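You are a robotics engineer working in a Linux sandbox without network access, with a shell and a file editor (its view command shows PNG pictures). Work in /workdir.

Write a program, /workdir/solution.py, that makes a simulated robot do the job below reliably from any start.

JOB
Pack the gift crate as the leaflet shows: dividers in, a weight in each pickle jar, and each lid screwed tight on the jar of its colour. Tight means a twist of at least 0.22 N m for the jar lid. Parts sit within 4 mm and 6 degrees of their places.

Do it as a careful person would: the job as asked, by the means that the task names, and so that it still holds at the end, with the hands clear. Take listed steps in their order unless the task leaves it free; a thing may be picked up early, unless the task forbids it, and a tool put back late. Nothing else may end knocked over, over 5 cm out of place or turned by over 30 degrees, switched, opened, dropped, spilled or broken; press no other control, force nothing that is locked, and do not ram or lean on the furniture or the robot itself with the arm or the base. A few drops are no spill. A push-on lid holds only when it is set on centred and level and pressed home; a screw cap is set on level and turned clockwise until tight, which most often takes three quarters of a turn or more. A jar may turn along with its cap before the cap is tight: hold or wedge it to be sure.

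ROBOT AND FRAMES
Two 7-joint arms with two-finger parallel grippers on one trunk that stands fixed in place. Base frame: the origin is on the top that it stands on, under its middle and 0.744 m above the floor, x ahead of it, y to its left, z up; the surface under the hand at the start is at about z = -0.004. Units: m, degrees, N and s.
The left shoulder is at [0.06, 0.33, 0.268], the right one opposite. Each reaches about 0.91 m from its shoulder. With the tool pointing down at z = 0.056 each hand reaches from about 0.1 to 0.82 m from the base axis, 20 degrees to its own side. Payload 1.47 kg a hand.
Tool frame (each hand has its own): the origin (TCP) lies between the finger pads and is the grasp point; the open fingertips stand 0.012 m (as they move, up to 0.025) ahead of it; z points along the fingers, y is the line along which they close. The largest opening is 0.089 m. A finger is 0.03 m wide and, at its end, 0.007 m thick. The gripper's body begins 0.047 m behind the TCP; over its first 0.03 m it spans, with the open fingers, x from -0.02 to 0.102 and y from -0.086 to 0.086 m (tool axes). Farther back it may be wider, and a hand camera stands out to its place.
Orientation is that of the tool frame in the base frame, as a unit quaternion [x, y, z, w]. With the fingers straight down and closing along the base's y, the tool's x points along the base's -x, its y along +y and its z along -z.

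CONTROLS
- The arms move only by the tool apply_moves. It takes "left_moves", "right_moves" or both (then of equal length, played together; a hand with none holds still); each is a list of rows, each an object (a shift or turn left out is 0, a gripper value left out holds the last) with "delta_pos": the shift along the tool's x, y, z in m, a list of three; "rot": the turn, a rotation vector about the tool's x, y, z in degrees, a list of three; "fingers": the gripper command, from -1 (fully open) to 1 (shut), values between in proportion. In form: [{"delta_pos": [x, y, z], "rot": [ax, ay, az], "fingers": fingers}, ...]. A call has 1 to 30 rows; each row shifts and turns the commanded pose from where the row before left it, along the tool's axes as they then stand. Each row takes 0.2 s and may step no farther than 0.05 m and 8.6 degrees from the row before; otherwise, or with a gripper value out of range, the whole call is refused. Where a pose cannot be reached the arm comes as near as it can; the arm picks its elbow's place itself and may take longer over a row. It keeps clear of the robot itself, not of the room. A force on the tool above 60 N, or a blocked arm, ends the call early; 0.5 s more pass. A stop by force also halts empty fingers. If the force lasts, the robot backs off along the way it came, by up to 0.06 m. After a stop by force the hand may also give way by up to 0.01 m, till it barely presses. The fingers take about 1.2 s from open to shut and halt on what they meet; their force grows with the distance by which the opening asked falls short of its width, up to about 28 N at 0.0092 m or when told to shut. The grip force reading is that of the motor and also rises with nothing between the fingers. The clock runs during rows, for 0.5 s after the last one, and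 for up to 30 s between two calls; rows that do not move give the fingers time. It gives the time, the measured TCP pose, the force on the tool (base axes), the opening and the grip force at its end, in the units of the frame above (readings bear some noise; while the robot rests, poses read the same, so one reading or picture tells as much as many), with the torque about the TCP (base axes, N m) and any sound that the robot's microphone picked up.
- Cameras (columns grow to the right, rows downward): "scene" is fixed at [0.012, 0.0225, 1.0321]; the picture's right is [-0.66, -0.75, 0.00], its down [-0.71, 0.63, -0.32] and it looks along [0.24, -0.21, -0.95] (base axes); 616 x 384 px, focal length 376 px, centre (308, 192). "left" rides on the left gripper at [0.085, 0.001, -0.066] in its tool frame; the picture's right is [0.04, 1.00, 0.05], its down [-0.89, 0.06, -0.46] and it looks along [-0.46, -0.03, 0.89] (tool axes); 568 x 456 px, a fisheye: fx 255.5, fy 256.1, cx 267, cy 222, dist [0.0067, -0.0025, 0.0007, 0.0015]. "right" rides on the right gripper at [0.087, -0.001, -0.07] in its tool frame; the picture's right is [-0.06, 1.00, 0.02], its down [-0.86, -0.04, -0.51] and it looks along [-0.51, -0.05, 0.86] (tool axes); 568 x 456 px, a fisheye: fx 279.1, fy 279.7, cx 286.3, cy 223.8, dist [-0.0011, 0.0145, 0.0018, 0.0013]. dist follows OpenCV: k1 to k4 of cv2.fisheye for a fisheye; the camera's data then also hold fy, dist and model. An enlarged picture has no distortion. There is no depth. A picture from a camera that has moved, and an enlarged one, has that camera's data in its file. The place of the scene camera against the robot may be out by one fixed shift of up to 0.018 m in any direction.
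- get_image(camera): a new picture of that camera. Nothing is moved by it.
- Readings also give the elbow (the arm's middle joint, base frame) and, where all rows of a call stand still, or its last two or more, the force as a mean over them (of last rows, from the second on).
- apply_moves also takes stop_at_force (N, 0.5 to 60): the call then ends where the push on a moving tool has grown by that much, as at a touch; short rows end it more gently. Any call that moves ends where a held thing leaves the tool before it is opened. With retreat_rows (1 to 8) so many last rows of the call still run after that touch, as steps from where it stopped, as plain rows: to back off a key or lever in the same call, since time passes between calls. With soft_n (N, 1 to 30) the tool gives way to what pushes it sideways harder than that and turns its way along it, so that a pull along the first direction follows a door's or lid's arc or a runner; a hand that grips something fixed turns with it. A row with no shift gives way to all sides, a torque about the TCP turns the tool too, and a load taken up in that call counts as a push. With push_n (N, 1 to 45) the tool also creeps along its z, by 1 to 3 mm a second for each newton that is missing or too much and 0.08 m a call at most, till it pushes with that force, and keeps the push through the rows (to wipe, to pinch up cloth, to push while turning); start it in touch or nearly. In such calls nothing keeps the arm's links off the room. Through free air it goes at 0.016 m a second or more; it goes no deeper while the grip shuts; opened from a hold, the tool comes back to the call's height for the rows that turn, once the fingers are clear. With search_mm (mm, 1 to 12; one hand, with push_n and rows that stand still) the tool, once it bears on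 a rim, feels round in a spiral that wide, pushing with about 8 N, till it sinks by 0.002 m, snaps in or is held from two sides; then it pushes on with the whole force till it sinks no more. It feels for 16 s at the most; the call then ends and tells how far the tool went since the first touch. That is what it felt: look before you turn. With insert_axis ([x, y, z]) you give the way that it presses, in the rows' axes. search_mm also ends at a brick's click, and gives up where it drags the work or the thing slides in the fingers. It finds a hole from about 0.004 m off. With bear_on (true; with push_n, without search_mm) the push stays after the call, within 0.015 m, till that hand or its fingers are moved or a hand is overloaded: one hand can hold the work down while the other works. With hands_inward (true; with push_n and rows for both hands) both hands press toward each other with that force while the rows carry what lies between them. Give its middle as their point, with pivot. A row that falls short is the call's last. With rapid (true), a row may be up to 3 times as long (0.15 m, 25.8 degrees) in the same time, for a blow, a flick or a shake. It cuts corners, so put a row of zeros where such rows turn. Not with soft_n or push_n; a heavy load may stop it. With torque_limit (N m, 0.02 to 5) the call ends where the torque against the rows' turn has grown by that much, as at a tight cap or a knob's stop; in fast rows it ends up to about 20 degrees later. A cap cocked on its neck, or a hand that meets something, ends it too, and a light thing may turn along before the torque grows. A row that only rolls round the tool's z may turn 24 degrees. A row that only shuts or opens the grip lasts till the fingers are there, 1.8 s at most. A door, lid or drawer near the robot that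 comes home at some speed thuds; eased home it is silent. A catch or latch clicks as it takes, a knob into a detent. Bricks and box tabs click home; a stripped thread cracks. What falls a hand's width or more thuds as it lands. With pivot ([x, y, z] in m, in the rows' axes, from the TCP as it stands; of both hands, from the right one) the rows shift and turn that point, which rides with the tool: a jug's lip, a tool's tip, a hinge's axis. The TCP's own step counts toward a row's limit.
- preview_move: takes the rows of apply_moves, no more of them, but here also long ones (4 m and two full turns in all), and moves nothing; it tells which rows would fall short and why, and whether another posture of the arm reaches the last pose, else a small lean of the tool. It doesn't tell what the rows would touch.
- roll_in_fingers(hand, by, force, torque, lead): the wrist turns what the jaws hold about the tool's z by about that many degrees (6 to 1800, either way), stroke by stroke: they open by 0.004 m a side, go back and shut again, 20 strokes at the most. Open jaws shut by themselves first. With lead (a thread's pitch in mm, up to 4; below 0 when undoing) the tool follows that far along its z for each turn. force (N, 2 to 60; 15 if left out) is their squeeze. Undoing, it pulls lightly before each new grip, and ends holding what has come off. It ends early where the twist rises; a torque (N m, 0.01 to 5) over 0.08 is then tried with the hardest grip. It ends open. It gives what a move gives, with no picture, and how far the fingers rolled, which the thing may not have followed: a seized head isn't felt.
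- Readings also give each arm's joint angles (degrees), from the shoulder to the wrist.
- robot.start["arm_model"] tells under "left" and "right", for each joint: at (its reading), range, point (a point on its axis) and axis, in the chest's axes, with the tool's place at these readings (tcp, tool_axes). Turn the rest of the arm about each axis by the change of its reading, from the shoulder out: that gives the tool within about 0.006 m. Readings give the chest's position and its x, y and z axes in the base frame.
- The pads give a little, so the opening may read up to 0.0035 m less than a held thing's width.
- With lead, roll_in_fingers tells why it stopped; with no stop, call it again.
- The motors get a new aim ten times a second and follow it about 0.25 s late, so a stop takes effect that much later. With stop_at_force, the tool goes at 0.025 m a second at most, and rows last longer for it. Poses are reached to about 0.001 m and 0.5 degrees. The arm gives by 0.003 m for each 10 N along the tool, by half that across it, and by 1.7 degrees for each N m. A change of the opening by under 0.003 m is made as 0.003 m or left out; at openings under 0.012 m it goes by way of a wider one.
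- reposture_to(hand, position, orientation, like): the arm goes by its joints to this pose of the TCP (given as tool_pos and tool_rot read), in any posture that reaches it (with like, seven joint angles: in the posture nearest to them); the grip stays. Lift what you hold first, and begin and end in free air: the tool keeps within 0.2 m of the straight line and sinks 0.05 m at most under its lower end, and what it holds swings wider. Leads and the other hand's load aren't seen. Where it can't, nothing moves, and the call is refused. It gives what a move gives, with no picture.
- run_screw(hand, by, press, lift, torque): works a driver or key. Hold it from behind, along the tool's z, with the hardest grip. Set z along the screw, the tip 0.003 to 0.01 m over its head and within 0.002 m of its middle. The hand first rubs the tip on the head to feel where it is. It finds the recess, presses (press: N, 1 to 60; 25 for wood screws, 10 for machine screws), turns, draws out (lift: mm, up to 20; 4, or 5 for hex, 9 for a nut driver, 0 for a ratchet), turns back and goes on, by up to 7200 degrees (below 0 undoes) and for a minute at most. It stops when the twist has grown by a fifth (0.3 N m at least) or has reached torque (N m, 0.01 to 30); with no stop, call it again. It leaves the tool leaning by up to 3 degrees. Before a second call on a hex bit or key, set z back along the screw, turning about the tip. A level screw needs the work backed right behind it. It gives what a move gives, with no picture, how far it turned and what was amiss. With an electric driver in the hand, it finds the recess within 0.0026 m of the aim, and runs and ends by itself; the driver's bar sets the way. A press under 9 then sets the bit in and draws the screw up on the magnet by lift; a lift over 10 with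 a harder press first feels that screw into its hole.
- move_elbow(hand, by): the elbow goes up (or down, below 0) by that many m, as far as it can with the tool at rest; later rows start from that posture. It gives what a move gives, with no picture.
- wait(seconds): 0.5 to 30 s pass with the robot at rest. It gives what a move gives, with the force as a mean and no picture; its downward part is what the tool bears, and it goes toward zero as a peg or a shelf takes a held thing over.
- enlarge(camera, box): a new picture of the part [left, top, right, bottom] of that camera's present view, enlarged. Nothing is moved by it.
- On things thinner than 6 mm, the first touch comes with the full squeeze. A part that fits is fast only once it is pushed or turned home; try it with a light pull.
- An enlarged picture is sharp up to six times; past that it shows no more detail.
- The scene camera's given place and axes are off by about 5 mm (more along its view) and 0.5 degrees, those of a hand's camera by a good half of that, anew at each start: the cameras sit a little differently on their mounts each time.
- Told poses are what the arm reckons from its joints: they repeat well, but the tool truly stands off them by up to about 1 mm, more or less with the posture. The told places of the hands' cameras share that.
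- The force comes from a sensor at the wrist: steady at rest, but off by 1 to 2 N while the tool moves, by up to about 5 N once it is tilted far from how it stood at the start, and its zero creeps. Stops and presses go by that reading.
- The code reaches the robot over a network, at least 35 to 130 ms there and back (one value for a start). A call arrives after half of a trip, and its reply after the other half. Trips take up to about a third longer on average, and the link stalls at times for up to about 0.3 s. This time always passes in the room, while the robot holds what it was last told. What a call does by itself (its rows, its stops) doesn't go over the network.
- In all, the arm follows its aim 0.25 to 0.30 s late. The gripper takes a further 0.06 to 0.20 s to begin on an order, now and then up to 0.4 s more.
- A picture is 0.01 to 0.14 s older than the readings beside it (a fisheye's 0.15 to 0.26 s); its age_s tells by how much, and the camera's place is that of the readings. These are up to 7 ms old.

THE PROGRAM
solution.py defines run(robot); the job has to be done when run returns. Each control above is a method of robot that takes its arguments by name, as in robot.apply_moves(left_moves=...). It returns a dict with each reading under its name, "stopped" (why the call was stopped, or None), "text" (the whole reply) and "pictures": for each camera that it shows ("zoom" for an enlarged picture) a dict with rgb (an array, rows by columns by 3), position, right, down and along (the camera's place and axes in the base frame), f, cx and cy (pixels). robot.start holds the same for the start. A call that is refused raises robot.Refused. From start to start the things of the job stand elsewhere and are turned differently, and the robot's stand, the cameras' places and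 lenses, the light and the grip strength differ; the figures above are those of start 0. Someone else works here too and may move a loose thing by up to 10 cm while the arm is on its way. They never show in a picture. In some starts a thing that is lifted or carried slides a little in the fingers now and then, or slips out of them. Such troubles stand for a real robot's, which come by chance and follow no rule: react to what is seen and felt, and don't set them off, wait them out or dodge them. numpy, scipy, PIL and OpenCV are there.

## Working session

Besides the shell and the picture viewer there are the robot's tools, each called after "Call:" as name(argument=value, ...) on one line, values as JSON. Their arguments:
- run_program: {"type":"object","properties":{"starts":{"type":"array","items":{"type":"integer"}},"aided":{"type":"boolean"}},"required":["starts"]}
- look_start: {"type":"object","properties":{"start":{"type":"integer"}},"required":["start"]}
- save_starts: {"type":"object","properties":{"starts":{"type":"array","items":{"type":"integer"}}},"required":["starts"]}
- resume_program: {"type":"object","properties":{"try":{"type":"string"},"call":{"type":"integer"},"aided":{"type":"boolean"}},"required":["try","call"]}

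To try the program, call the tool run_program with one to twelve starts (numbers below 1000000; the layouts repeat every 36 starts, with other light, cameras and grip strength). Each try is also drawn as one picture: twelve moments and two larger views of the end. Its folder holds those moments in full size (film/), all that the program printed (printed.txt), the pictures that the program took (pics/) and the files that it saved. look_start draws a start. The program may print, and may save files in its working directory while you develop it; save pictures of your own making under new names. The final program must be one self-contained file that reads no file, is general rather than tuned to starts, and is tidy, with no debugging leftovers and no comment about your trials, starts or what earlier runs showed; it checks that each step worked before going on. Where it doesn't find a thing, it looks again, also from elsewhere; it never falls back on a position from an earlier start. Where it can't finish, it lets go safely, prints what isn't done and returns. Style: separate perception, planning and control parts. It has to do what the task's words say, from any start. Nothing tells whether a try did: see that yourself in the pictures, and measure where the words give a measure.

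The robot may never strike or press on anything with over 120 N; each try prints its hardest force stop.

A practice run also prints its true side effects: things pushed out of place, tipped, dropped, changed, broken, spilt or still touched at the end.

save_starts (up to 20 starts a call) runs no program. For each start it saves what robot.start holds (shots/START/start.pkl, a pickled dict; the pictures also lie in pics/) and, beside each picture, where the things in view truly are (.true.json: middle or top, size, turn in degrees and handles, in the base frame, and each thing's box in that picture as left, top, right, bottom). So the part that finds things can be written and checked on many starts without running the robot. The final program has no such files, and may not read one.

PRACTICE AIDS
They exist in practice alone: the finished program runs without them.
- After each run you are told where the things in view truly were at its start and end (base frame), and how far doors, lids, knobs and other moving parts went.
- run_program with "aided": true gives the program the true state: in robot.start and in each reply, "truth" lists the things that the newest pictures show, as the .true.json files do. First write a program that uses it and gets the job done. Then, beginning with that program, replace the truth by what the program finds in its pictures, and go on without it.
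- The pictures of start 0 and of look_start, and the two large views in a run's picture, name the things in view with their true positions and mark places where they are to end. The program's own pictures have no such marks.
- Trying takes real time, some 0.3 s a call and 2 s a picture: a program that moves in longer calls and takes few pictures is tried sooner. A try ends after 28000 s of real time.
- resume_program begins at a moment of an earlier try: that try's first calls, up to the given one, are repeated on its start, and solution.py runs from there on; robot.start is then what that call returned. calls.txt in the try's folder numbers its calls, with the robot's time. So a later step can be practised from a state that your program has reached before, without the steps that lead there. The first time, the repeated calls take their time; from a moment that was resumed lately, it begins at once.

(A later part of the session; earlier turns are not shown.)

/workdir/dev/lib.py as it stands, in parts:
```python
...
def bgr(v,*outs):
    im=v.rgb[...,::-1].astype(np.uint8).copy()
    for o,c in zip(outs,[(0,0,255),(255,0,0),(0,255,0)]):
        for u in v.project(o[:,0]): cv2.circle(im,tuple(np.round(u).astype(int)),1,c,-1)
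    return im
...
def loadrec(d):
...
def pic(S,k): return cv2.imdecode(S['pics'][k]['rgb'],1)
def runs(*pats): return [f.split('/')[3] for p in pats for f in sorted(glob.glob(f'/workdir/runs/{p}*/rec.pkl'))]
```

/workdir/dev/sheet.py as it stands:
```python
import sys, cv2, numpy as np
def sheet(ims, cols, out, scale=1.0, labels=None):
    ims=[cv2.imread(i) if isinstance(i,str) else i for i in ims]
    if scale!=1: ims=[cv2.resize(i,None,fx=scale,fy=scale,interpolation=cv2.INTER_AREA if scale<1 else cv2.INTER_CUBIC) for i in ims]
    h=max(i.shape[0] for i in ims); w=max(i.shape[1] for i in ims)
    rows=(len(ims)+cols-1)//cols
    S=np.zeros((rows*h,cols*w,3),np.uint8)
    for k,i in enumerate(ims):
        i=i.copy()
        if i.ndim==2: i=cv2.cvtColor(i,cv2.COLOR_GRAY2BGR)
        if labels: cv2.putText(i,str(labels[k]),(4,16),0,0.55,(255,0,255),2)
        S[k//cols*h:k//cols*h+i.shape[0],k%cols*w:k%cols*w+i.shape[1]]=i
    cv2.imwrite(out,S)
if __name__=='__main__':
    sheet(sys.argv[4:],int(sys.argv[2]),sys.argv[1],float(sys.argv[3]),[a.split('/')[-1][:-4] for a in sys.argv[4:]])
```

```bash
cd /workdir; cat dev/src/f_look.py; cat dev/lg; cat dev/build.sh
```

```text
# ======================================================================== control: looking about

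CARRY_HEIGHT = 110.0   # over the board, of the lowest point of a hand or its load
COUNTS = {"lid": 4, "weight": 4, "short divider": 1, "long divider": 1, "jar": 4}
LOOKOUTS = [(400, -100), (400, 150), (400, -400), (400, 400), (550, -250), (550, 250), (300, 0), (350, -650), (350, 650)]
CALIBRATION_VIEWS = [(-125, 0, 200), (-125, 25, 200), (-60, 0, 280), (0, 0, 190), (60, 0, 280), (125, 0, 200),
                     (125, 25, 200)]   # roll, lean and the camera's height


class Workplace:
    """Looks about with the hands' cameras and keeps track of what is where."""

    def __init__(self, robot):
        self.all_arms = [Arm(robot, "left"), Arm(robot, "right")]
        self.arms = self.all_arms   # those that reach the crate
        self.arm = None             # the one that is out; the other waits aside
        self.crate = self.board = self.table = self.scale = self.shapes = None
        self.bench = Pose(UP * 20)  # on the board, where the crate stood at first
        self.fixtures, self.loose, self.packed = [], [], []
        self.failed = {arm: [] for arm in self.arms}   # the grasps that did not work in this step

    @property
    def ground(self):
        return self.bench.p[2]

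    def obstacles(self, but=None):
        things = [self.table, self.board, self.crate, *self.fixtures, *self.loose, *self.packed]
        return [thing for thing in things if thing is not but]

    def park(self, arm):
        arm.move(arm.aim.at_height(max(arm.aim.p[2], 200)))
        arm.unwind()
        arm.go(Pose.of(*(arm.shoulder + 380 * toward(50 * arm.sign))[:2], 280, 50 * arm.sign))
        arm.straighten()

    def use(self, arm):
        if self.arm not in (None, arm):
            self.park(self.arm)
        self.arm = arm
        return arm

    def travel(self, goal):
        """Moves the arm that is out, and what it holds, over everything that stands on the board."""
        arm = self.arm
        clear = self.ground + CARRY_HEIGHT + (arm.held.shape.height - arm.held.pose.p[2] if arm.held else 30)
        if arm.aim.p[2] < clear - 2:
            arm.go(arm.aim.at_height(clear), 20)
        arm.go(goal.at_height(max(goal.p[2], clear)), 25 if arm.held else 35)
        if goal.p[2] < clear:
            arm.go(goal, 20)
        elif goal.p[2] > clear + 50 and not arm.held:
            arm.straighten()

    def watch(self, target, height, aside=0.0, yaw=None, arms=None):
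        """Brings the nearest arm's camera over a point; tells whether one gets there."""
        for arm in sorted(arms or self.arms, key=lambda arm: flat_distance(arm.shoulder, target) - 60 * (arm is self.arm)):
            hand = vantage(arm.shoulder, arm.lens, target, height, aside,
                           bearing(target - arm.shoulder) if yaw is None else yaw)
            if hand:
                self.use(arm)
                self.travel(hand)
                return True
        return False

    def find_crate(self, lookouts, arms):
        for x, y in lookouts:
            if not self.watch(np.array([x, y, 50.0]), 330, 30, 0, arms):
                continue
            score, pose, scale = spot_crate(self.arm.look(), (x - 30, y, 50), 280, range(-88, 92, 4),
                                            np.arange(0.96, 1.22, 0.04), 2.5)
            log("crate wide", score, pose.numbers(), scale)  # DEV
            if score > 0.42 and self.watch(pose.p, 230, 30, None, arms):
                score, pose, scale = spot_crate(self.arm.look_closely(pose.p, 115), pose.p, 125,
                                                pose.yaw + np.arange(-6, 7, 1.5), np.arange(0.94, 1.25, 0.015), 1.2)
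                log("crate close", score, pose.numbers(), scale)  # DEV
                if score > 0.5:
                    return pose, scale
        raise Trouble("the crate was not found")

    def calibrate(self, crate, scale):
        """Views the crate from all sides, to measure it and how each camera sits on its hand."""
        by_distance = sorted(self.all_arms, key=lambda arm: flat_distance(arm.shoulder, crate.p))
        self.arms = by_distance[:1] + [arm for arm in by_distance[1:] if flat_distance(arm.shoulder, crate.p) < 640]
        fits = []
        for arm in self.arms:
            self.use(arm)
            arm.mount, views = Pose(), []
            for roll, lean, height in CALIBRATION_VIEWS:
                yaw = bearing(crate.p - arm.shoulder) + roll
                eye = crate.p + UP * height + toward(yaw) * (-10 if lean else 50)
                arm.move(Pose.of(*eye, yaw) * Pose(R=turn([0, -lean, 0])) * Pose(-arm.lens.p))
                views.append(arm.look_closely(crate.p, 100))
            fit, arm.mount = fit_crate_and_mount(views, crate, scale)
            log("calibrated", arm.side, fit.values, fit.support)  # DEV
            if fit.score < 0.7:
                raise Trouble("the views of the crate do not agree")
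            fits.append(fit.values)
        values = np.mean(fits, 0)
        self.scale = values[6]
        self.shapes = make_shapes(self.scale)
        self.crate = Thing(crate_shape(self.scale), Pose.of(*values[:4]))
        self.bench = self.crate.pose.shifted(-UP * CRATE_HEIGHT)
        self.table = Thing(Shape("table", (2000, 2000), 0, 100), Pose(UP * (self.ground - 12)))
        self.fixtures = [Thing(Shape("arm", (75, 75), 75, 350), Pose(arm.shoulder + UP * 70)) for arm in self.all_arms]

    def face_leaflet(self, along, height):
        """Leans the hand so that its camera faces the leaflet's slope, that far to the left of the crate."""
        middle = self.bench((70, along, height))
        arm = self.use(min(self.arms, key=lambda arm: flat_distance(arm.shoulder, middle) - 150 * (arm is self.arm)))
        side = np.copysign(90, wrap(bearing(middle - arm.shoulder) - self.bench.yaw))
        arm.move(Pose(middle, self.bench.R) * Pose.of(0, 0, 0, side, 0, -30) * Pose((130, 0, 0) - arm.lens.p))

    def read_leaflet(self):
        """The colours of the jars in the order of their steps, each with its cell."""
        for along, height in ((20, 400), (-80, 360), (120, 360), (20, 320)):
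            self.face_leaflet(along, height)
            clearness, plan, cells = read_plan(self.arm.look(), leaflet_plane(self.crate.pose))
            log("plan", clearness, cells)  # DEV
            if clearness < 0.33:
                continue
            self.face_leaflet(self.bench.inverse()(plan.p)[1] + 80, height)
            badges = [plan * Pose((*badge, 0)) for badge in BADGES]
            clearness, order = read_order([self.arm.look_closely(badge.p, 40) for badge in badges], badges)
            log("order", clearness, [CELLS.index(cells[c]) for c in order])  # DEV
            if clearness > 0.08:
                self.fixtures.append(Thing(Shape("leaflet", (215, 155), 0, 30), plan * Pose((-125, 108, 3))))
                return {colour: cells[colour] for colour in order}
        raise Trouble("the leaflet could not be read")

    def survey(self, widen=0):
        """Looks the board over and notes where parts seem to be; widen shifts the views and admits weaker hints."""
        views = []
        stations = [(x + 35 * widen * np.sign(x), y * (1 + widen / 8)) for x, ys in
                    ((115, (0, 130, 260, 390, -130, -260, -390)), (-55, (80, 200, 330, -80, -200, -330))) for y in ys]
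        first = self.arm.sign
        for x, y in sorted(stations, key=lambda s: (s[1] * first < 0, s[0] < 0, abs(s[1]) * np.sign(s[0]))):
            if self.watch(self.bench((x, y, 0)), 335, 0, self.bench.yaw):
                views.append(self.arm.look())
        self.board = self.board or find_board(views, self.bench)
        self.loose = [part for part in self.loose if overlap(part, self.crate)]
        for name, count in COUNTS.items():
            missing = count - sum(part.shape.name == name for part in self.packed)
            if not missing:
                continue
            shape, room = self.shapes[name], len(self.loose) + missing + 2 * widen
            area = self.bench * Pose((20, 0, shape.height))
            rises = (0,) if shape.hue else (-12, -8, -4, 0, 4)
            for score, pose in spot(views, shape, area, (260 + 40 * widen, 480 + 50 * widen), 1.5, rises):
                hint = Thing(shape, pose)
                taken = (overlap(hint, self.crate, 12 if shape.hue else 5)
                         or any(overlap(hint, other) for other in self.loose + self.fixtures))
                if len(self.loose) < room and not taken:
                    self.loose.append(hint)
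                    log("hint", name, score, pose.numbers()[:4])  # DEV
                    if name == "lid":
                        above = min(views, key=lambda view: flat_distance(view.camera.p, pose.p))
                        hint.colour = colour_name(paint_of([above], hint)[0])

    def handy_arms(self, place):
        """The arms that can take a part at a place from straight above and have not failed to twice."""
        arms = [arm for arm in self.arms if len(self.failed[arm]) < 2 and flat_distance(arm.shoulder, place) < 690]
        if min(flat_distance(arm.shoulder, place) for arm in self.all_arms) < 195:
            return arms
        return [arm for arm in arms if 235 < flat_distance(arm.shoulder, place) < 600] or arms

    def levels(self, hint):
        """The heights at which a part may stand: on the ground or, if it fell there, on what the crate holds."""
        if hint.pose.p[2] - hint.shape.height < self.ground + 30 or not overlap(hint, self.crate, 40):
            return [self.ground]
        top = max(thing.pose.p[2] for thing in [self.crate, *self.packed] if thing.shape is not hint.shape)
        return [self.ground, top, top - 15]

    def inspect(self, hint, level):
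        """Takes two close looks at where a part seems to stand. Gives the part or None."""
        shape, views = hint.shape, []
        place = hint.pose.at_height(level + shape.height).p
        yaw = self.bench.yaw + wrap(hint.pose.yaw + 90 - self.bench.yaw, 180) if shape.hue else None
        height = max(215 - shape.height, 160)
        for aside in (0, 85):
            if not self.watch(place, height, aside, yaw, [self.arm] if views else self.handy_arms(place)):
                return None
            views.append(self.arm.look_closely(place - UP * shape.height / 4, 1.1 * max(shape.half) + 25))
        return recognise(views, shape, place, self.screens)

    def verify(self, hint):
        """Replaces a note of where a part seems to be by what close looks show. Gives the part or None."""
        self.loose.remove(hint)
        for level in self.levels(hint):
            part = self.inspect(hint, level)
            if part and not any(part.shape is other.shape and flat_distance(part.pose.p, other.pose.p) < 12
                                for other in self.packed):
                self.loose = [other for other in self.loose if not overlap(part, other)] + [part]
                return part
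        return None

    def find(self, name, colour=""):
        """A loose part, freshly measured."""
        for widen in (None, 0, 1, 0.5):
            if widen is not None:
                self.survey(widen)
            hints = [hint for hint in self.loose if hint.shape.name == name and (hint.colour in ("", colour) or widen)]
            hints.sort(key=lambda hint: (hint.colour != colour, not overlap(hint, self.crate),
                                         flat_distance(hint.pose.p, self.arm.shoulder)))
            for hint in hints:
                part = hint in self.loose and self.verify(hint)
                if part and part.colour == colour:
                    return part
        raise Stuck(f"no {colour or 'loose'} {name} was found")

    def screens(self, view, but=None):
        """What may hide a thing in the crate from a view."""
        held = [self.arm.held.at(view.hand * self.arm.held.pose)] if self.arm.held else []
        return [thing for thing in [self.crate, *self.packed, *held] if thing is not but]

    def shift_crate(self, pose):
        change = pose * self.crate.pose.inverse()
        for thing in [self.crate, *self.packed]:
            thing.pose = change * thing.pose

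    def view_crate(self, hover):
        """Views the crate from a hand's pose given in its frame and from beside that, and notes where it stands."""
        for _ in range(3):
            views, before = [], self.crate.pose
            for back in (65, 0):
                self.travel((before * hover).shifted(-back * toward((before * hover).yaw)))
                views.append(self.arm.look_closely(before((0, 0, 15)), 105))
            fit = track_crate(views, self.crate, self.scale, lambda view: self.screens(view, self.crate))
            log("crate", fit.values[:4], fit.support, true("gift crate", before.p))  # DEV
            if fit.score < 0.6:
                self.shift_crate(self.find_crate([before.p[:2]], [self.arm])[0].at_height(before.p[2]))
                continue
            self.shift_crate(fit.pose)
            if flat_distance(fit.pose.p, before.p) < 10:
                return views
        raise Trouble("the crate does not show clearly")


#!/bin/sh
# lg RUN PATTERN [width] [from] [to]
awk -v a=${4:-0} -v b=${5:-99999} '$1+0>=a && $1+0<=b' /workdir/runs/$1/log.txt | grep -E "$2" | sed -E "s/ t[0-9]+ p/ p/; s/'insert_axis': \[[^]]*\]//; s/the force on the tool changed.*/FORCE/; s/stopped in row/row/; s/ \((left|right) hand\)//; s/'stop_at_force'/sf/; s/ apply//" | cut -c1-${3:-150}
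#!/bin/sh
# build.sh [extra files] -> dev build with spy ; build.sh final -> tidy build
cd /workdir/dev
if [ "$1" = final ]; then cat src/*.py | grep -v '# DEV' > ../solution.py; else cat src/*.py "$@" spy.py > ../solution.py; fi
python3 -m py_compile ../solution.py && wc -l ../solution.py
```

```bash
cd /workdir; dev/lg 023_start153 . 230 520 580; echo; dev/lg 023_start150 . 200 128 146
```

```text
520 p104   > r 1  [358.7 31.2 148.3] F [0.10 0.20 0.10] M [-0.04 0.02 0.00] w 43.60  
521 p104   > r 5  [344.7 -30.9 188.3] F [0.10 0.30 0.30] M [-0.05 0.02 0.01] w 43.60  
524 p105   > r 2  [359.6 32.2 188.5] F [-0.20 0.40 0.20] M [-0.06 -0.03 0.00] w 43.60  
526 p106 crate [331.1 58.2 53.3 2.13] [0.72 0.84] None
526 p106 confirm red jar [-1.05 -0.79 -1.73 0.05 0.98 -1.14] [0.61 0.86] None
526 p106 STEP weight for the yellow jar
527 p106   > r 23  [238.5 -187.8 152.9] F [-0.20 0.40 0.00] M [-0.07 -0.01 0.01] w 43.60  
530 p107   > r 25  [271.4 -285.5 152.3] F [0.00 0.20 0.40] M [-0.05 0.01 0.00] w 43.60  
532 p108 recognise weight [266.9 -276.3 29.9 0.00 0.00 0.00 1.00] [1.00 0.92] 25.24 0.07
532 p108 found weight [266.9 -276.3 29.9 0.00 0.00 0.00] None
532 p108 grasp 9.02 [4.19 1.12 18.6 15.0 -2.59 9.66] 12.00
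533 p108   > r 13  [271.7 -275.1 148.1] F [0.20 0.30 0.30] M [-0.03 0.04 0.01] w 43.60  
534 p108   > r 3  [271.7 -275.2 147.9] F [-0.10 0.30 0.40] M [-0.04 -0.01 0.02] w 25.60  
536 p109 still there [0.62 0.06 1.33] 0.88 None
537 p109   > r 12 {sf: 5.0} [270.5 -275.1 92.7] F [-0.20 0.30 0.60] M [-0.05 -0.03 0.02] w 25.60  
538 p109   > r 4 {sf: 5.0} [271.2 -275.3 78.7] F [-0.20 0.20 0.70] M [-0.02 -0.04 0.01] w 25.60  
540 p110 still there [1.32 0.07 0.78] 0.74 None
541 p110   > r 12 {sf: 5.0} [270.6 -275.2 52.7] F [0.00 0.20 0.50] M [-0.03 0.00 0.01] w 25.60  
542 p110   > r 3 {sf: 5.0} [271.4 -275.1 49.1] F [-0.10 0.30 0.50] M [-0.04 -0.02 0.01] w 25.60  
543 p110   > r 3  [271.4 -275.0 49.1] F [0.00 0.30 0.50] M [-0.03 -0.01 0.01] w 13.30  
543 p110 shut -0.17 -1.29 -19.75
545 p111 held [-0.18 -0.31 -19.4 0.00 -0.06 -9.06] 0.68 [271.4 -275.0 49.1 15.1 -2.55 9.61] None
546 p111   > r 7  [271.3 -275.3 73.8] F [-0.10 0.40 -0.10] M [-0.06 0.00 0.02] w 13.30  
546 p111 TROUBLE the weight has to be taken straight from above
546 p111 STEP weight for the yellow jar
547 p111   > r 7  [271.3 -275.3 157.7] F [0.00 0.30 0.20] M [-0.04 0.01 0.01] w 13.30  
548 p111   > r 12  [371.0 -206.7 156.6] F [0.10 0.40 0.20] M [-0.06 0.02 0.01] w 0.00 row 7: the held thing left the tool ['heard: thud']
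548 p111 TROUBLE the weight slipped out of the fingers
548 p111 SLIP the weight slipped out of the fingers [366.4 -207.5 137.4 8.20 -0.37 0.03]
549 p111   > r 5  [281.5 -246.7 153.0] F [0.40 0.20 0.30] M [-0.04 0.06 0.00] w 0.00  
552 p112   > r 5  [359.9 -215.4 153.0] F [0.00 0.40 0.30] M [-0.06 0.01 0.00] w 0.00  
554 p113 recognise weight [351.8 -205.2 29.6 0.00 0.00 0.00 1.01] [0.30 0.63] 32.49 0.19
554 p113 TROUBLE the weight for the yellow jar does not sit in its place
554 p113 STEP weight for the yellow jar
555 p113   > r 7  [227.0 -137.9 153.5] F [0.20 0.10 0.20] M [-0.03 0.03 0.00] w 0.00  
558 p114   > r 5  [282.3 -70.8 153.5] F [0.00 0.10 0.20] M [-0.01 0.02 0.00] w 0.00  
560 p115 recognise weight [284.6 -61.9 29.6 0.00 0.00 0.00 0.99] [0.96 0.98] 24.33 0.07
560 p115 found weight [284.6 -61.9 29.6 0.00 0.00 0.00] None
560 p115 grasp 0.65 [0.00 0.00 19.0 0.00 0.00 0.00] 12.00
561 p115   > r 9  [284.7 -61.9 149.0] F [0.10 0.20 0.30] M [-0.05 0.02 0.00] w 0.00  
562 p115   > r 3  [284.5 -62.0 148.9] F [0.00 0.20 0.20] M [-0.05 0.01 0.00] w 24.80  
564 p116 still there [0.61 -0.08 1.26] 0.90 None
565 p116   > r 12 {sf: 5.0} [284.7 -61.9 97.1] F [-0.30 0.00 0.40] M [-0.01 -0.04 0.01] w 24.80  
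566 p116   > r 5 {sf: 5.0} [284.5 -61.8 78.4] F [0.20 0.10 0.50] M [-0.02 0.03 0.00] w 24.80  
568 p117 still there [1.36 -0.15 1.13] 0.75 None
569 p117   > r 12 {sf: 5.0} [284.8 -62.0 51.0] F [-0.10 0.10 0.40] M [-0.03 -0.01 0.00] w 24.80  
570 p117   > r 2 {sf: 5.0} [284.5 -62.0 48.9] F [-0.10 0.20 0.40] M [-0.04 -0.01 0.00] w 24.80  
571 p117   > r 3  [284.5 -62.1 48.8] F [-0.20 0.30 0.40] M [-0.05 -0.01 0.00] w 13.30  
571 p117 shut -0.17 -0.04 -19.31
573 p118 held [1.13 0.06 -19.1 -0.00 0.12 0.59] 0.70 [284.5 -62.1 48.8 0.11 0.34 -0.34] None
574 p118   > r 7  [284.3 -61.6 73.3] F [-0.20 0.20 -0.10] M [-0.04 -0.02 0.00] w 13.30  
575 p118   > r 7  [283.9 -62.5 157.8] F [0.00 0.20 -0.20] M [-0.04 0.00 0.00] w 13.30  
576 p118   > r 15  [359.3 20.7 187.0] F [-0.10 0.10 0.10] M [-0.03 -0.01 0.00] w 13.30  
579 p119   > r 5  [356.5 85.8 188.4] F [0.10 0.40 0.20] M [-0.08 0.02 0.01] w 13.30  

128 p37   > l 2 {sf: 5.0} [471.0 20.5 89.1] F [0.10 -0.10 0.10] M [0.01 0.02 -0.02] w 15.60  
130 p38 still there [-0.28 -0.35 -0.43] 1.00 None
131 p38   > l 12 {sf: 5.0} [471.4 20.2 63.4] F [0.00 0.20 0.20] M [-0.03 0.00 -0.01] w 15.60  
132 p38   > l 3 {sf: 5.0} [471.5 20.7 59.2] F [-0.30 0.20 0.30] M [-0.04 -0.04 -0.02] w 15.60  
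133 p38   > l 3  [471.6 20.9 59.0] F [-0.20 0.20 0.40] M [-0.04 -0.03 -0.01] w 3.40  
133 p38 shut -0.39 15.25 -4.71
135 p39 held [15.9 -0.22 -5.02 -180.3 0.08 0.01] 1.00 [471.5 20.9 59.0 -91.9 0.24 0.08] None
136 p39   > l 7  [471.0 20.5 83.9] F [-0.20 0.10 0.10] M [-0.02 -0.02 -0.02] w 3.40  
137 p39   > l 7  [471.1 20.2 145.6] F [-0.60 -0.10 0.00] M [0.01 -0.07 -0.02] w 0.00 row 5: the held thing left the tool 
137 p39 TROUBLE the long divider slipped out of the fingers
137 p39 SLIP the long divider slipped out of the fingers [470.6 4.97 140.8 88.2 -0.08 -0.08]
138 p39   > l 1  [471.4 20.4 147.5] F [-0.30 0.00 0.00] M [0.00 -0.05 -0.02] w 0.00  
139 p39   > l 15  [379.9 8.00 152.9] F [-0.10 0.40 0.30] M [-0.06 -0.02 -0.02] w 0.00  
142 p40   > l 5  [465.4 5.50 152.5] F [-0.20 0.10 0.30] M [-0.01 -0.03 -0.02] w 0.00  
144 p41 recognise long divider [478.9 15.6 53.3 88.4 0.00 0.00 0.99] [0.48 0.23] 42.58 0.35
144 p41 TROUBLE the long divider does not sit in its place
144 p41 STEP long divider
145 p41   > l 7  [348.0 8.20 272.2] F [-0.10 0.30 0.10] M [-0.06 -0.01 -0.01] w 0.00  
146 p41   > l repos 0 {'hand': 'left'} [347.6 8.40 271.9] F [-0.10 0.00 0.40] M [0.00 -0.01 -0.02] w 0.00  
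```

```bash
cd /workdir; cat dev/spy.py; cat dev/drop.py; cat dev/resume.py; cat dev/lib.py
```

```text
# ---------------------------------------------------------------- development only
import pickle, time, traceback
np.set_printoptions(suppress=True, linewidth=250, precision=2)
_L = open('log.txt', 'w'); _S = {'n': 0, 't': 0, 'truth': [], 'pics': [], 'calls': []}
def _f(x):
    if isinstance(x, Pose): x = x.numbers()
    if isinstance(x, np.ndarray): return '[' + ' '.join('%.2f' % v if abs(v) < 10 else '%.1f' % v for v in x.ravel()) + ']'
    return '%.2f' % x if isinstance(x, (float, np.floating)) else str(x)
def log(*a):
    _L.write('%d t%.0f p%d ' % (_S['n'], _S['t'], len(_S['pics'])) + ' '.join(map(_f, a)) + '\n'); _L.flush()
def true(name, p):
    c = [t for t in _S['truth'] if t['name'].endswith(name)]
    if not c: return None
    t = min(c, key=lambda t: flat_distance(np.array(t['centre']) * 1e3, p))
    return 'TRUE %s %s top %.0f yaw %s tilt %s' % (t['name'].split()[0], np.array(t['centre'][:2]) * 1e3, t['foot_top_z'][1] * 1e3, t['yaw'], t['tilt'])
class Spy:
    def __init__(s, r): s.r = r; s.Refused = r.Refused; s.start = r.start
    def __getattr__(s, n):
        def f(**k):
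            r = getattr(s.r, n)(**k); _S['n'] += 1; _S['t'] = r.get('t', _S['t'])
            if r.get('truth'): _S['truth'] = r['truth']
            if n in ('get_image', 'enlarge'):
                p = dict(list(r['pictures'].values())[0]); p['rgb'] = cv2.imencode('.jpg', np.asarray(p['rgb'])[..., ::-1], [1, 98])[1]; _S['pics'].append(p)
            elif n != 'wait':
                side = 'left' if 'left_moves' in k or k.get('hand') == 'left' else 'right'
                o = {a: b for a, b in k.items() if not a.endswith('moves') and a not in ('position', 'orientation', 'like')}
                extra = [l for l in r['text'].split('\n') if l.strip() and not l.startswith(('left', 'right', 'chest', 't:', 'stopped'))]
                log('  >', side[0], n[:5], len(k.get(side + '_moves', [])), o or '', np.array(r[side + '_tool_pos']) * 1e3, 'F', np.array(r[side + '_wrist_force']), 'M', np.array(r[side + '_wrist_torque']), 'w', r[side + '_opening'] * 1e3, (r['stopped'] or '').replace('; the commanded pose is now the measured one', ''), extra or '')
            return r
        return f
def _plain(x):
    if isinstance(x, View): return ('View', x.serial, x.camera.numbers() if False else (x.camera.p, x.camera.R), (x.hand.p, x.hand.R), x.opening)
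    if isinstance(x, Fit): return ('Fit', x.values, x.support)
    if isinstance(x, Pose): return ('Pose', x.p, x.R)
    if isinstance(x, Shape): return ('Shape', x.name, x.half, x.rounding, x.height)
    if isinstance(x, Thing): return ('Thing', _plain(x.shape), _plain(x.pose), x.colour)
    if isinstance(x, (list, tuple)): return [_plain(y) for y in x]
    return None if callable(x) else x
_vi = View.__init__
def _vinit(s, *a, **k): _vi(s, *a, **k); s.serial = len(_S['pics']) - 1
View.__init__ = _vinit
def _record(name):
    g = globals().get(name)
    def f(*a):
        _S['calls'].append((name, _S['n'], _plain(a), _S['truth'])); return g(*a)
    if g: globals()[name] = f
for _n in ('recognise', 'find_board', 'read_plan', 'read_order', 'slide_since', 'track_crate', 'fit_crate_and_mount'): _record(_n)
import io, base64, zlib
_S['states'] = {}
class _P(pickle.Pickler):
    def persistent_id(s, x):
        if isinstance(x, Spy): return 'robot'
        if isinstance(x, type) and x.__module__ == Pose.__module__ and x.__name__ in globals(): return x.__name__
        if isinstance(x, np.ndarray) and x.size > 1e5 or isinstance(x, dict) and 'text' in x: return 'none'
def _load(blob, robot):
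    u = pickle.Unpickler(io.BytesIO(zlib.decompress(base64.b64decode(blob))))
    u.persistent_load = lambda k: robot if k == 'robot' else None if k == 'none' else globals()[k]
    p = u.load()
    for a in p.all_arms: a.reply = robot.start; a.__dict__.setdefault('flex', -GIVE * UP)
    p.shapes = make_shapes(p.scale)
    if 'table' not in p.__dict__: p.table = p.fixtures.pop(0); p.fixtures.remove(p.board)
    for t in [*p.loose, *p.packed, *(a.held for a in p.all_arms if a.held)]: t.shape = p.shapes[t.shape.name]
    return p
def snapshot(p, tag):
    b = io.BytesIO(); _P(b, 2).dump(p); _S['scale'] = p.scale
    _S['states'][_S['n']] = (tag, base64.b64encode(zlib.compress(b.getvalue())).decode())
_place = Packer.place
def _placed(s, step):
    snapshot(s, str(step)); log('STEP', step); return _place(s, step)
Packer.place = _placed
_ti = Trouble.__init__
def _tinit(s, *a): _ti(s, *a); log('TROUBLE', *a)
Trouble.__init__ = _tinit
_run = run
def run(robot):
    t = time.time()
    try: _run(Spy(robot))
    except Exception: print(traceback.format_exc()[-130:]); log(traceback.format_exc())
    finally:
        log('END real', time.time() - t, 'cpu', time.process_time()); pickle.dump(_S, open('rec.pkl', 'wb'))


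# ---- dev: emulated slips
import random
_D = {'k': None, 'seen': set(), 'p': {'long divider': 1, 'short divider': 1, 'jar': 1, 'weight': 1, 'lid': 1}}
_play = Arm.play
def _dropplay(s, rows, **o):
    if s.held and _D['k'] is not None and 'delta_pos' in rows[0]:
        _D['k'] -= 1
        if _D['k'] < 0:
            _D['k'] = None; i = random.randrange(len(rows)); rows = [dict(r) for r in rows[:i + 3]]
            rows[i].update(finger_row(s.opening + 10))
            s.robot.apply_moves(**{f"{s.side}_moves": rows})
            s.reply = s.robot.apply_moves(**{f"{s.side}_moves": [finger_row(0)] * 3})
            part, s.held, s.aim = s.load, None, s.pose
            raise Slipped(part)
    return _play(s, rows, **o)
Arm.play = _dropplay
_take = Packer.take
def _droptake(s, step):
    _D['k'] = None
    if step not in _D['seen'] and random.random() < _D['p'][step.name]: _D['k'] = _D['k0'] = random.choices([1, 2, 3, 4], [40, 44, 8, 8])[0]
    _D['seen'].add(step); _take(s, step)
Packer.take = _droptake
_recover = Packer.recover
def _droprecover(s, part):
    before = {(t['name'], tuple(np.round(t['centre'], 2))) for t in _S['all']}
    s.watch(part.pose.at_height(s.ground).p, 330, 20); s.arm.look()
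    c = [t for t in _S['truth'] if t['name'].endswith(part.shape.name)]
    known = [q for q in s.loose + s.packed if q.shape is part.shape]
    c = [t for t in c if not any(flat_distance(np.array(t['centre']) * 1e3, q.pose.p) < 6 and abs(t['foot_top_z'][1] * 1e3 - q.pose.p[2]) < 14 for q in known)]
    if c:
        t = min(c, key=lambda t: flat_distance(np.array(t['centre']) * 1e3, part.pose.p)); p = np.array(t['centre']) * 1e3
        log('FELL', part.shape.name, '| phase', _D['k0'], 'moved %.0f z %.0f tilt %s at' % (flat_distance(p, part.pose.p), p[2] - s.ground, t['tilt']), s.crate.pose.inverse()(p)[:2].round())
        if t['tilt'] > 8 or p[2] - s.ground > 50:
            V = []
            for aside, yaw in ((0, 0), (85, 0), (85, 110), (85, -110)):
                if s.watch(p, 190, aside, s.bench.yaw + yaw): V.append(s.arm.look_closely(p, 1.1 * max(part.shape.half) + 35))
            _S['calls'].append(('fell', _S['n'], _plain([V, part, s.crate]), t))
    else: log('FELL', part.shape.name, '| out of view')
    _recover(s, part)
Packer.recover = _droprecover
def _dropwork(s):
    _S['all'] = []
    while s.todo:
        step = s.todo[0]; s.failed = {arm: [] for arm in s.all_arms}
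        try:
            if step.jar and s.base_of(step) is s.crate: s.todo.pop(0); continue
            persist(5, s.place, step); log('DONE', step)
        except (Trouble, Stuck) as e:
            log('SKIP', step, e); s.todo.pop(0)
Packer.work = _dropwork
_find = Workplace.survey
def _quick(s, widen=0):
    if widen == 0: _find(s, widen)
Workplace.survey = _quick
"""resume.py RUN [call [body.py]]"""
import sys,pickle,os
S=pickle.load(open(f'/workdir/runs/{sys.argv[1]}/rec.pkl','rb'))['states']
if len(sys.argv)<3: print({k:v[0] for k,v in S.items()}); sys.exit()
n=int(sys.argv[2]); body=open('/workdir/dev/'+sys.argv[3]).read() if len(sys.argv)>3 else 'def body(p): p.work(); p.withdraw()\n'
open('/workdir/dev/_r.py','w').write('\n\n%s\ndef run(robot):\n    _S["n"] = %d\n    body(_load(%r, robot))\n'%(body,n,S[n][1]))
os.system('/workdir/dev/build.sh _r.py')
import glob,pickle,re,sys
exec(''.join(open(f).read() for f in sorted(glob.glob('/workdir/dev/src/*.py'))))
from sheet import sheet
np.set_printoptions(suppress=True,linewidth=200,precision=2)
def datasets():
    d={}
    for f in sorted(glob.glob('/workdir/runs/*/data.pkl')): d[int(re.search(r'start(\d+)',f).group(1))]=f
    return dict(sorted(d.items()))
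def load(i):
    T,D=pickle.load(open(datasets()[i],'rb')); out=[]
    for tag,side,hand,p,t in D:
        p['rgb']=cv2.imdecode(p['rgb'],1)
        v=View(p,Pose(),Pose.of(*hand)); v.tag,v.side,v.t=tag,side,t; out.append(v)
    return T,out
def bgr(v,*outs):
    im=v.rgb[...,::-1].astype(np.uint8).copy()
    for o,c in zip(outs,[(0,0,255),(255,0,0),(0,255,0)]):
        for u in v.project(o[:,0]): cv2.circle(im,tuple(np.round(u).astype(int)),1,c,-1)
    return im
def loadcal(i):
    cal=pickle.load(open('/workdir/dev/cal.pkl','rb'))
    T,V=load(i)
    for v in V:
        q=cal[i,v.side]; v.camera=v.camera*Pose(q[7:10],turn(q[10:13])); v.crate=Pose.of(*q[:6]); v.scale=q[6]
    return T,V
def log(*a): pass
def true(*a): pass
def loadrec(d):
    S=pickle.load(open(f'/workdir/runs/{d}/rec.pkl','rb')); SH=make_shapes(S.get('scale',1.1)); SH['crate']=crate_shape(S.get('scale',1.1))
    def un(x):
        if isinstance(x,list): return [un(y) for y in x]
        if isinstance(x,tuple):
            if x[0]=='View':
                p=dict(S['pics'][x[1]]); p['rgb']=cv2.imdecode(p['rgb'],1)[...,::-1].copy()
                v=View(p,Pose(),Pose(*x[3]),x[4]); v.camera=Pose(*x[2]); v.serial=x[1]; return v
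            if x[0]=='Pose': return Pose(x[1],x[2])
            if x[0]=='Shape': return SH.get(x[1]) or Shape(*x[1:])
            if x[0]=='Thing': return Thing(un(x[1]),un(x[2]),x[3])
        return x
    S['un']=un; S['shapes']=SH
    return S
def pic(S,k): return cv2.imdecode(S['pics'][k]['rgb'],1)
def runs(*pats): return [f.split('/')[3] for p in pats for f in sorted(glob.glob(f'/workdir/runs/{p}*/rec.pkl'))]
```

```bash
cd /workdir; grep -h FELL runs/022_*/log.txt | sed -E 's/^[0-9]+ t[0-9]+ p[0-9]+ FELL //' | sort | awk '{printf "%s; ", $0} END {print ""}' | sed 's/| phase/p/g; s/moved/m/g; s/ divider//g; s/\.00//g; s/\.0//g' | fold -w 250; echo; grep -h " SLIP " runs/0{14,19,20,21,23}_*/log.txt | sed -E 's/slipped out of the fingers//; s/ SLIP the//' | cut -c1-80
```

```text
jar p 1 m 1 z 41 tilt 0 at [-26 216]; jar p 1 m 1 z 42 tilt 0 at [-0 -162]; jar p 1 m 1 z 42 tilt 0 at [-114 -173]; jar p 1 m 1 z 42 tilt 0 at [-95 -180]; jar p 1 m 1 z 42 tilt 0 at [143 -167]; jar p 1 m 18 z 43 tilt 0 at [-38 -116]; jar p 1 m 19 z 4
1 tilt 0 at [-30 235]; jar p 1 m 2 z 43 tilt 0 at [91 -223]; jar p 1 m 3 z 42 tilt 0 at [131 135]; jar p 1 m 3 z 42 tilt 0 at [139 -148]; jar p 1 m 4 z 42 tilt 0 at [-48 122]; jar p 2 m 146 z 48 tilt 0 at [28 21]; jar p 2 m 15 z 42 tilt 0 at [-81 172
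]; jar p 2 m 42 z 42 tilt 0 at [-8 118]; jar p 2 m 44 z 31 tilt 90 at [-13 -5]; jar p 2 m 46 z 86 tilt 0 at [-34 -56]; jar p 2 m 49 z 43 tilt 0 at [18 105]; jar p 2 m 50 z 25 tilt 90 at [-92 -120]; jar p 2 m 61 z 41 tilt 0 at [25 -124]; jar p 2 m 63 
z 42 tilt 0 at [28 -220]; jar p 2 m 64 z 42 tilt 0 at [-106 157]; jar p 2 m 73 z 31 tilt 90 at [-5 -3]; jar p 2 m 79 z 42 tilt 0 at [-71 159]; jar p 3 m 142 z 26 tilt 90 at [-130 83]; jar p 3 m 4 z 75 tilt 19 at [24 24]; jar p 4 m 4 z 43 tilt 0 at [4
8 179]; lid p 1 m 0 z 10 tilt 0 at [59 -294]; lid p 1 m 1 z 10 tilt 0 at [-24 350]; lid p 1 m 1 z 7 tilt 0 at [152 -334]; lid p 1 m 1 z 9 tilt 0 at [83 -208]; lid p 1 m 7 z 7 tilt 24 at [279 -178]; lid p 2 m 20 z 30 tilt 90 at [-18 35]; lid p 2 m 40 
z 9 tilt 0 at [23 183]; lid p 3 m 2 z 10 tilt 0 at [39 -248]; long p 1 m 1 z 25 tilt 0 at [93 -5]; long p 1 m 20 z 22 tilt 69 at [133 -1]; long p 2 m 32 z 59 tilt 33 at [7 -34]; long p 2 m 52 z 50 tilt 22 at [0 13]; long p 2 m 60 z 33 tilt 81 at [-19
 8]; long p 2 m 83 z 18 tilt 90 at [108 -3]; short p 1 m 2 z 23 tilt 0 at [134 -14]; short p 1 m 21 z 8 tilt 132 at [165 2]; short p 1 m 7 z 23 tilt 0 at [135 -25]; short p 2 m 24 z 37 tilt 0 at [115 -3]; weight p 1 m 1 z 11 tilt 0 at [-103 -314]; we
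ight p 1 m 1 z 12 tilt 0 at [-62 189]; weight p 1 m 1 z 9 tilt 0 at [-66 -208]; weight p 1 m 3 z 12 tilt 0 at [-37 -315]; weight p 2 m 19 z 12 tilt 0 at [-35 115]; weight p 2 m 191 z 12 tilt 0 at [-50 -228]; weight p 3 m 183 z 12 tilt 0 at [14 218]; 
weight p 3 m 5 z 12 tilt 0 at [29 98]; weight p 3 m 8 z 12 tilt 0 at [-62 191]; 

131 t218 p39 long divider  [482.6 -31.1 76.8 84.4 0.01 0.16]
288 t464 p73 purple jar  [389.7 200.3 208.5 -22.3 -0.04 -0.22]
671 t1027 p155 yellow lid  [480.8 -19.3 178.2 125.2 0.26 -0.00]
743 t1178 p158 green lid  [478.2 103.4 137.8 -30.0 -0.25 -0.05]
354 t533 p85 yellow jar  [255.9 -187.7 112.0 5.86 0.14 -0.07]
519 t752 p122 weight  [279.4 -25.7 161.1 6.88 -0.22 -0.15]
203 t376 p54 long divider  [460.2 81.1 148.9 78.7 -0.07 0.09]
347 t552 p81 yellow jar  [188.9 82.6 110.5 77.3 0.00 -0.00]
480 t735 p111 weight  [343.6 -68.2 117.7 -88.1 -0.08 0.02]
137 t239 p39 long divider  [470.6 4.97 140.8 88.2 -0.08 -0.08]
345 t547 p87 red jar  [315.8 231.6 166.2 21.8 0.29 -0.29]
548 t829 p111 weight  [366.4 -207.5 137.4 8.20 -0.37 0.03]
```

```bash
cd /workdir/dev; cat sheet.py ed.py; export OMP_NUM_THREADS=1; python3 - <<'E'
from lib import *
ims=[]
for r in runs('022'):
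    S=loadrec(r)
    for c in S['calls']:
        if c[0]=='fell':
            V,part,crate=S['un'](c[2]); t=c[3]
            im=cv2.resize(bgr(V[0]),(260,220)); cv2.putText(im,f"{r[9:]}:{c[1]} {t['tilt']}",(3,15),0,0.5,(0,0,255),2); ims.append(im)
for r,k in (('023_start153',111),('023_start153',112),('023_start150',39)):
    ims.append(cv2.resize(pic(loadrec(r),k),(260,220)))
while len(ims)%6: ims.append(ims[0]*0)
cv2.imwrite('/tmp/o.png',np.vstack([np.hstack(ims[i:i+6]) for i in range(0,len(ims),6)]))
print(t)
E
```

```text
import sys, cv2, numpy as np
def sheet(ims, cols, out, scale=1.0, labels=None):
    ims=[cv2.imread(i) if isinstance(i,str) else i for i in ims]
    if scale!=1: ims=[cv2.resize(i,None,fx=scale,fy=scale,interpolation=cv2.INTER_AREA if scale<1 else cv2.INTER_CUBIC) for i in ims]
    h=max(i.shape[0] for i in ims); w=max(i.shape[1] for i in ims)
    rows=(len(ims)+cols-1)//cols
    S=np.zeros((rows*h,cols*w,3),np.uint8)
    for k,i in enumerate(ims):
        i=i.copy()
        if i.ndim==2: i=cv2.cvtColor(i,cv2.COLOR_GRAY2BGR)
        if labels: cv2.putText(i,str(labels[k]),(4,16),0,0.55,(255,0,255),2)
        S[k//cols*h:k//cols*h+i.shape[0],k%cols*w:k%cols*w+i.shape[1]]=i
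    cv2.imwrite(out,S)
if __name__=='__main__':
    sheet(sys.argv[4:],int(sys.argv[2]),sys.argv[1],float(sys.argv[3]),[a.split('/')[-1][:-4] for a in sys.argv[4:]])
def _p(f): return '/workdir/dev/src/'+f
def sub(f,a,b):
    s=open(_p(f)).read(); assert s.count(a)>=1,(f,a); open(_p(f),'w').write(s.replace(a,b))
def cut(f,a,b,new):
    s=open(_p(f)).read(); i=s.index(a); j=s.index(b,i) if b else len(s); open(_p(f),'w').write(s[:i]+new+s[j:])
{'name': 'mango pickle jar', 'centre': [0.313, -0.055, 0.037], 'size': [0.05, 0.05, 0.083], 'yaw': -14.0, 'tilt': 90, 'foot_top_z': [0.012, 0.062]}
```

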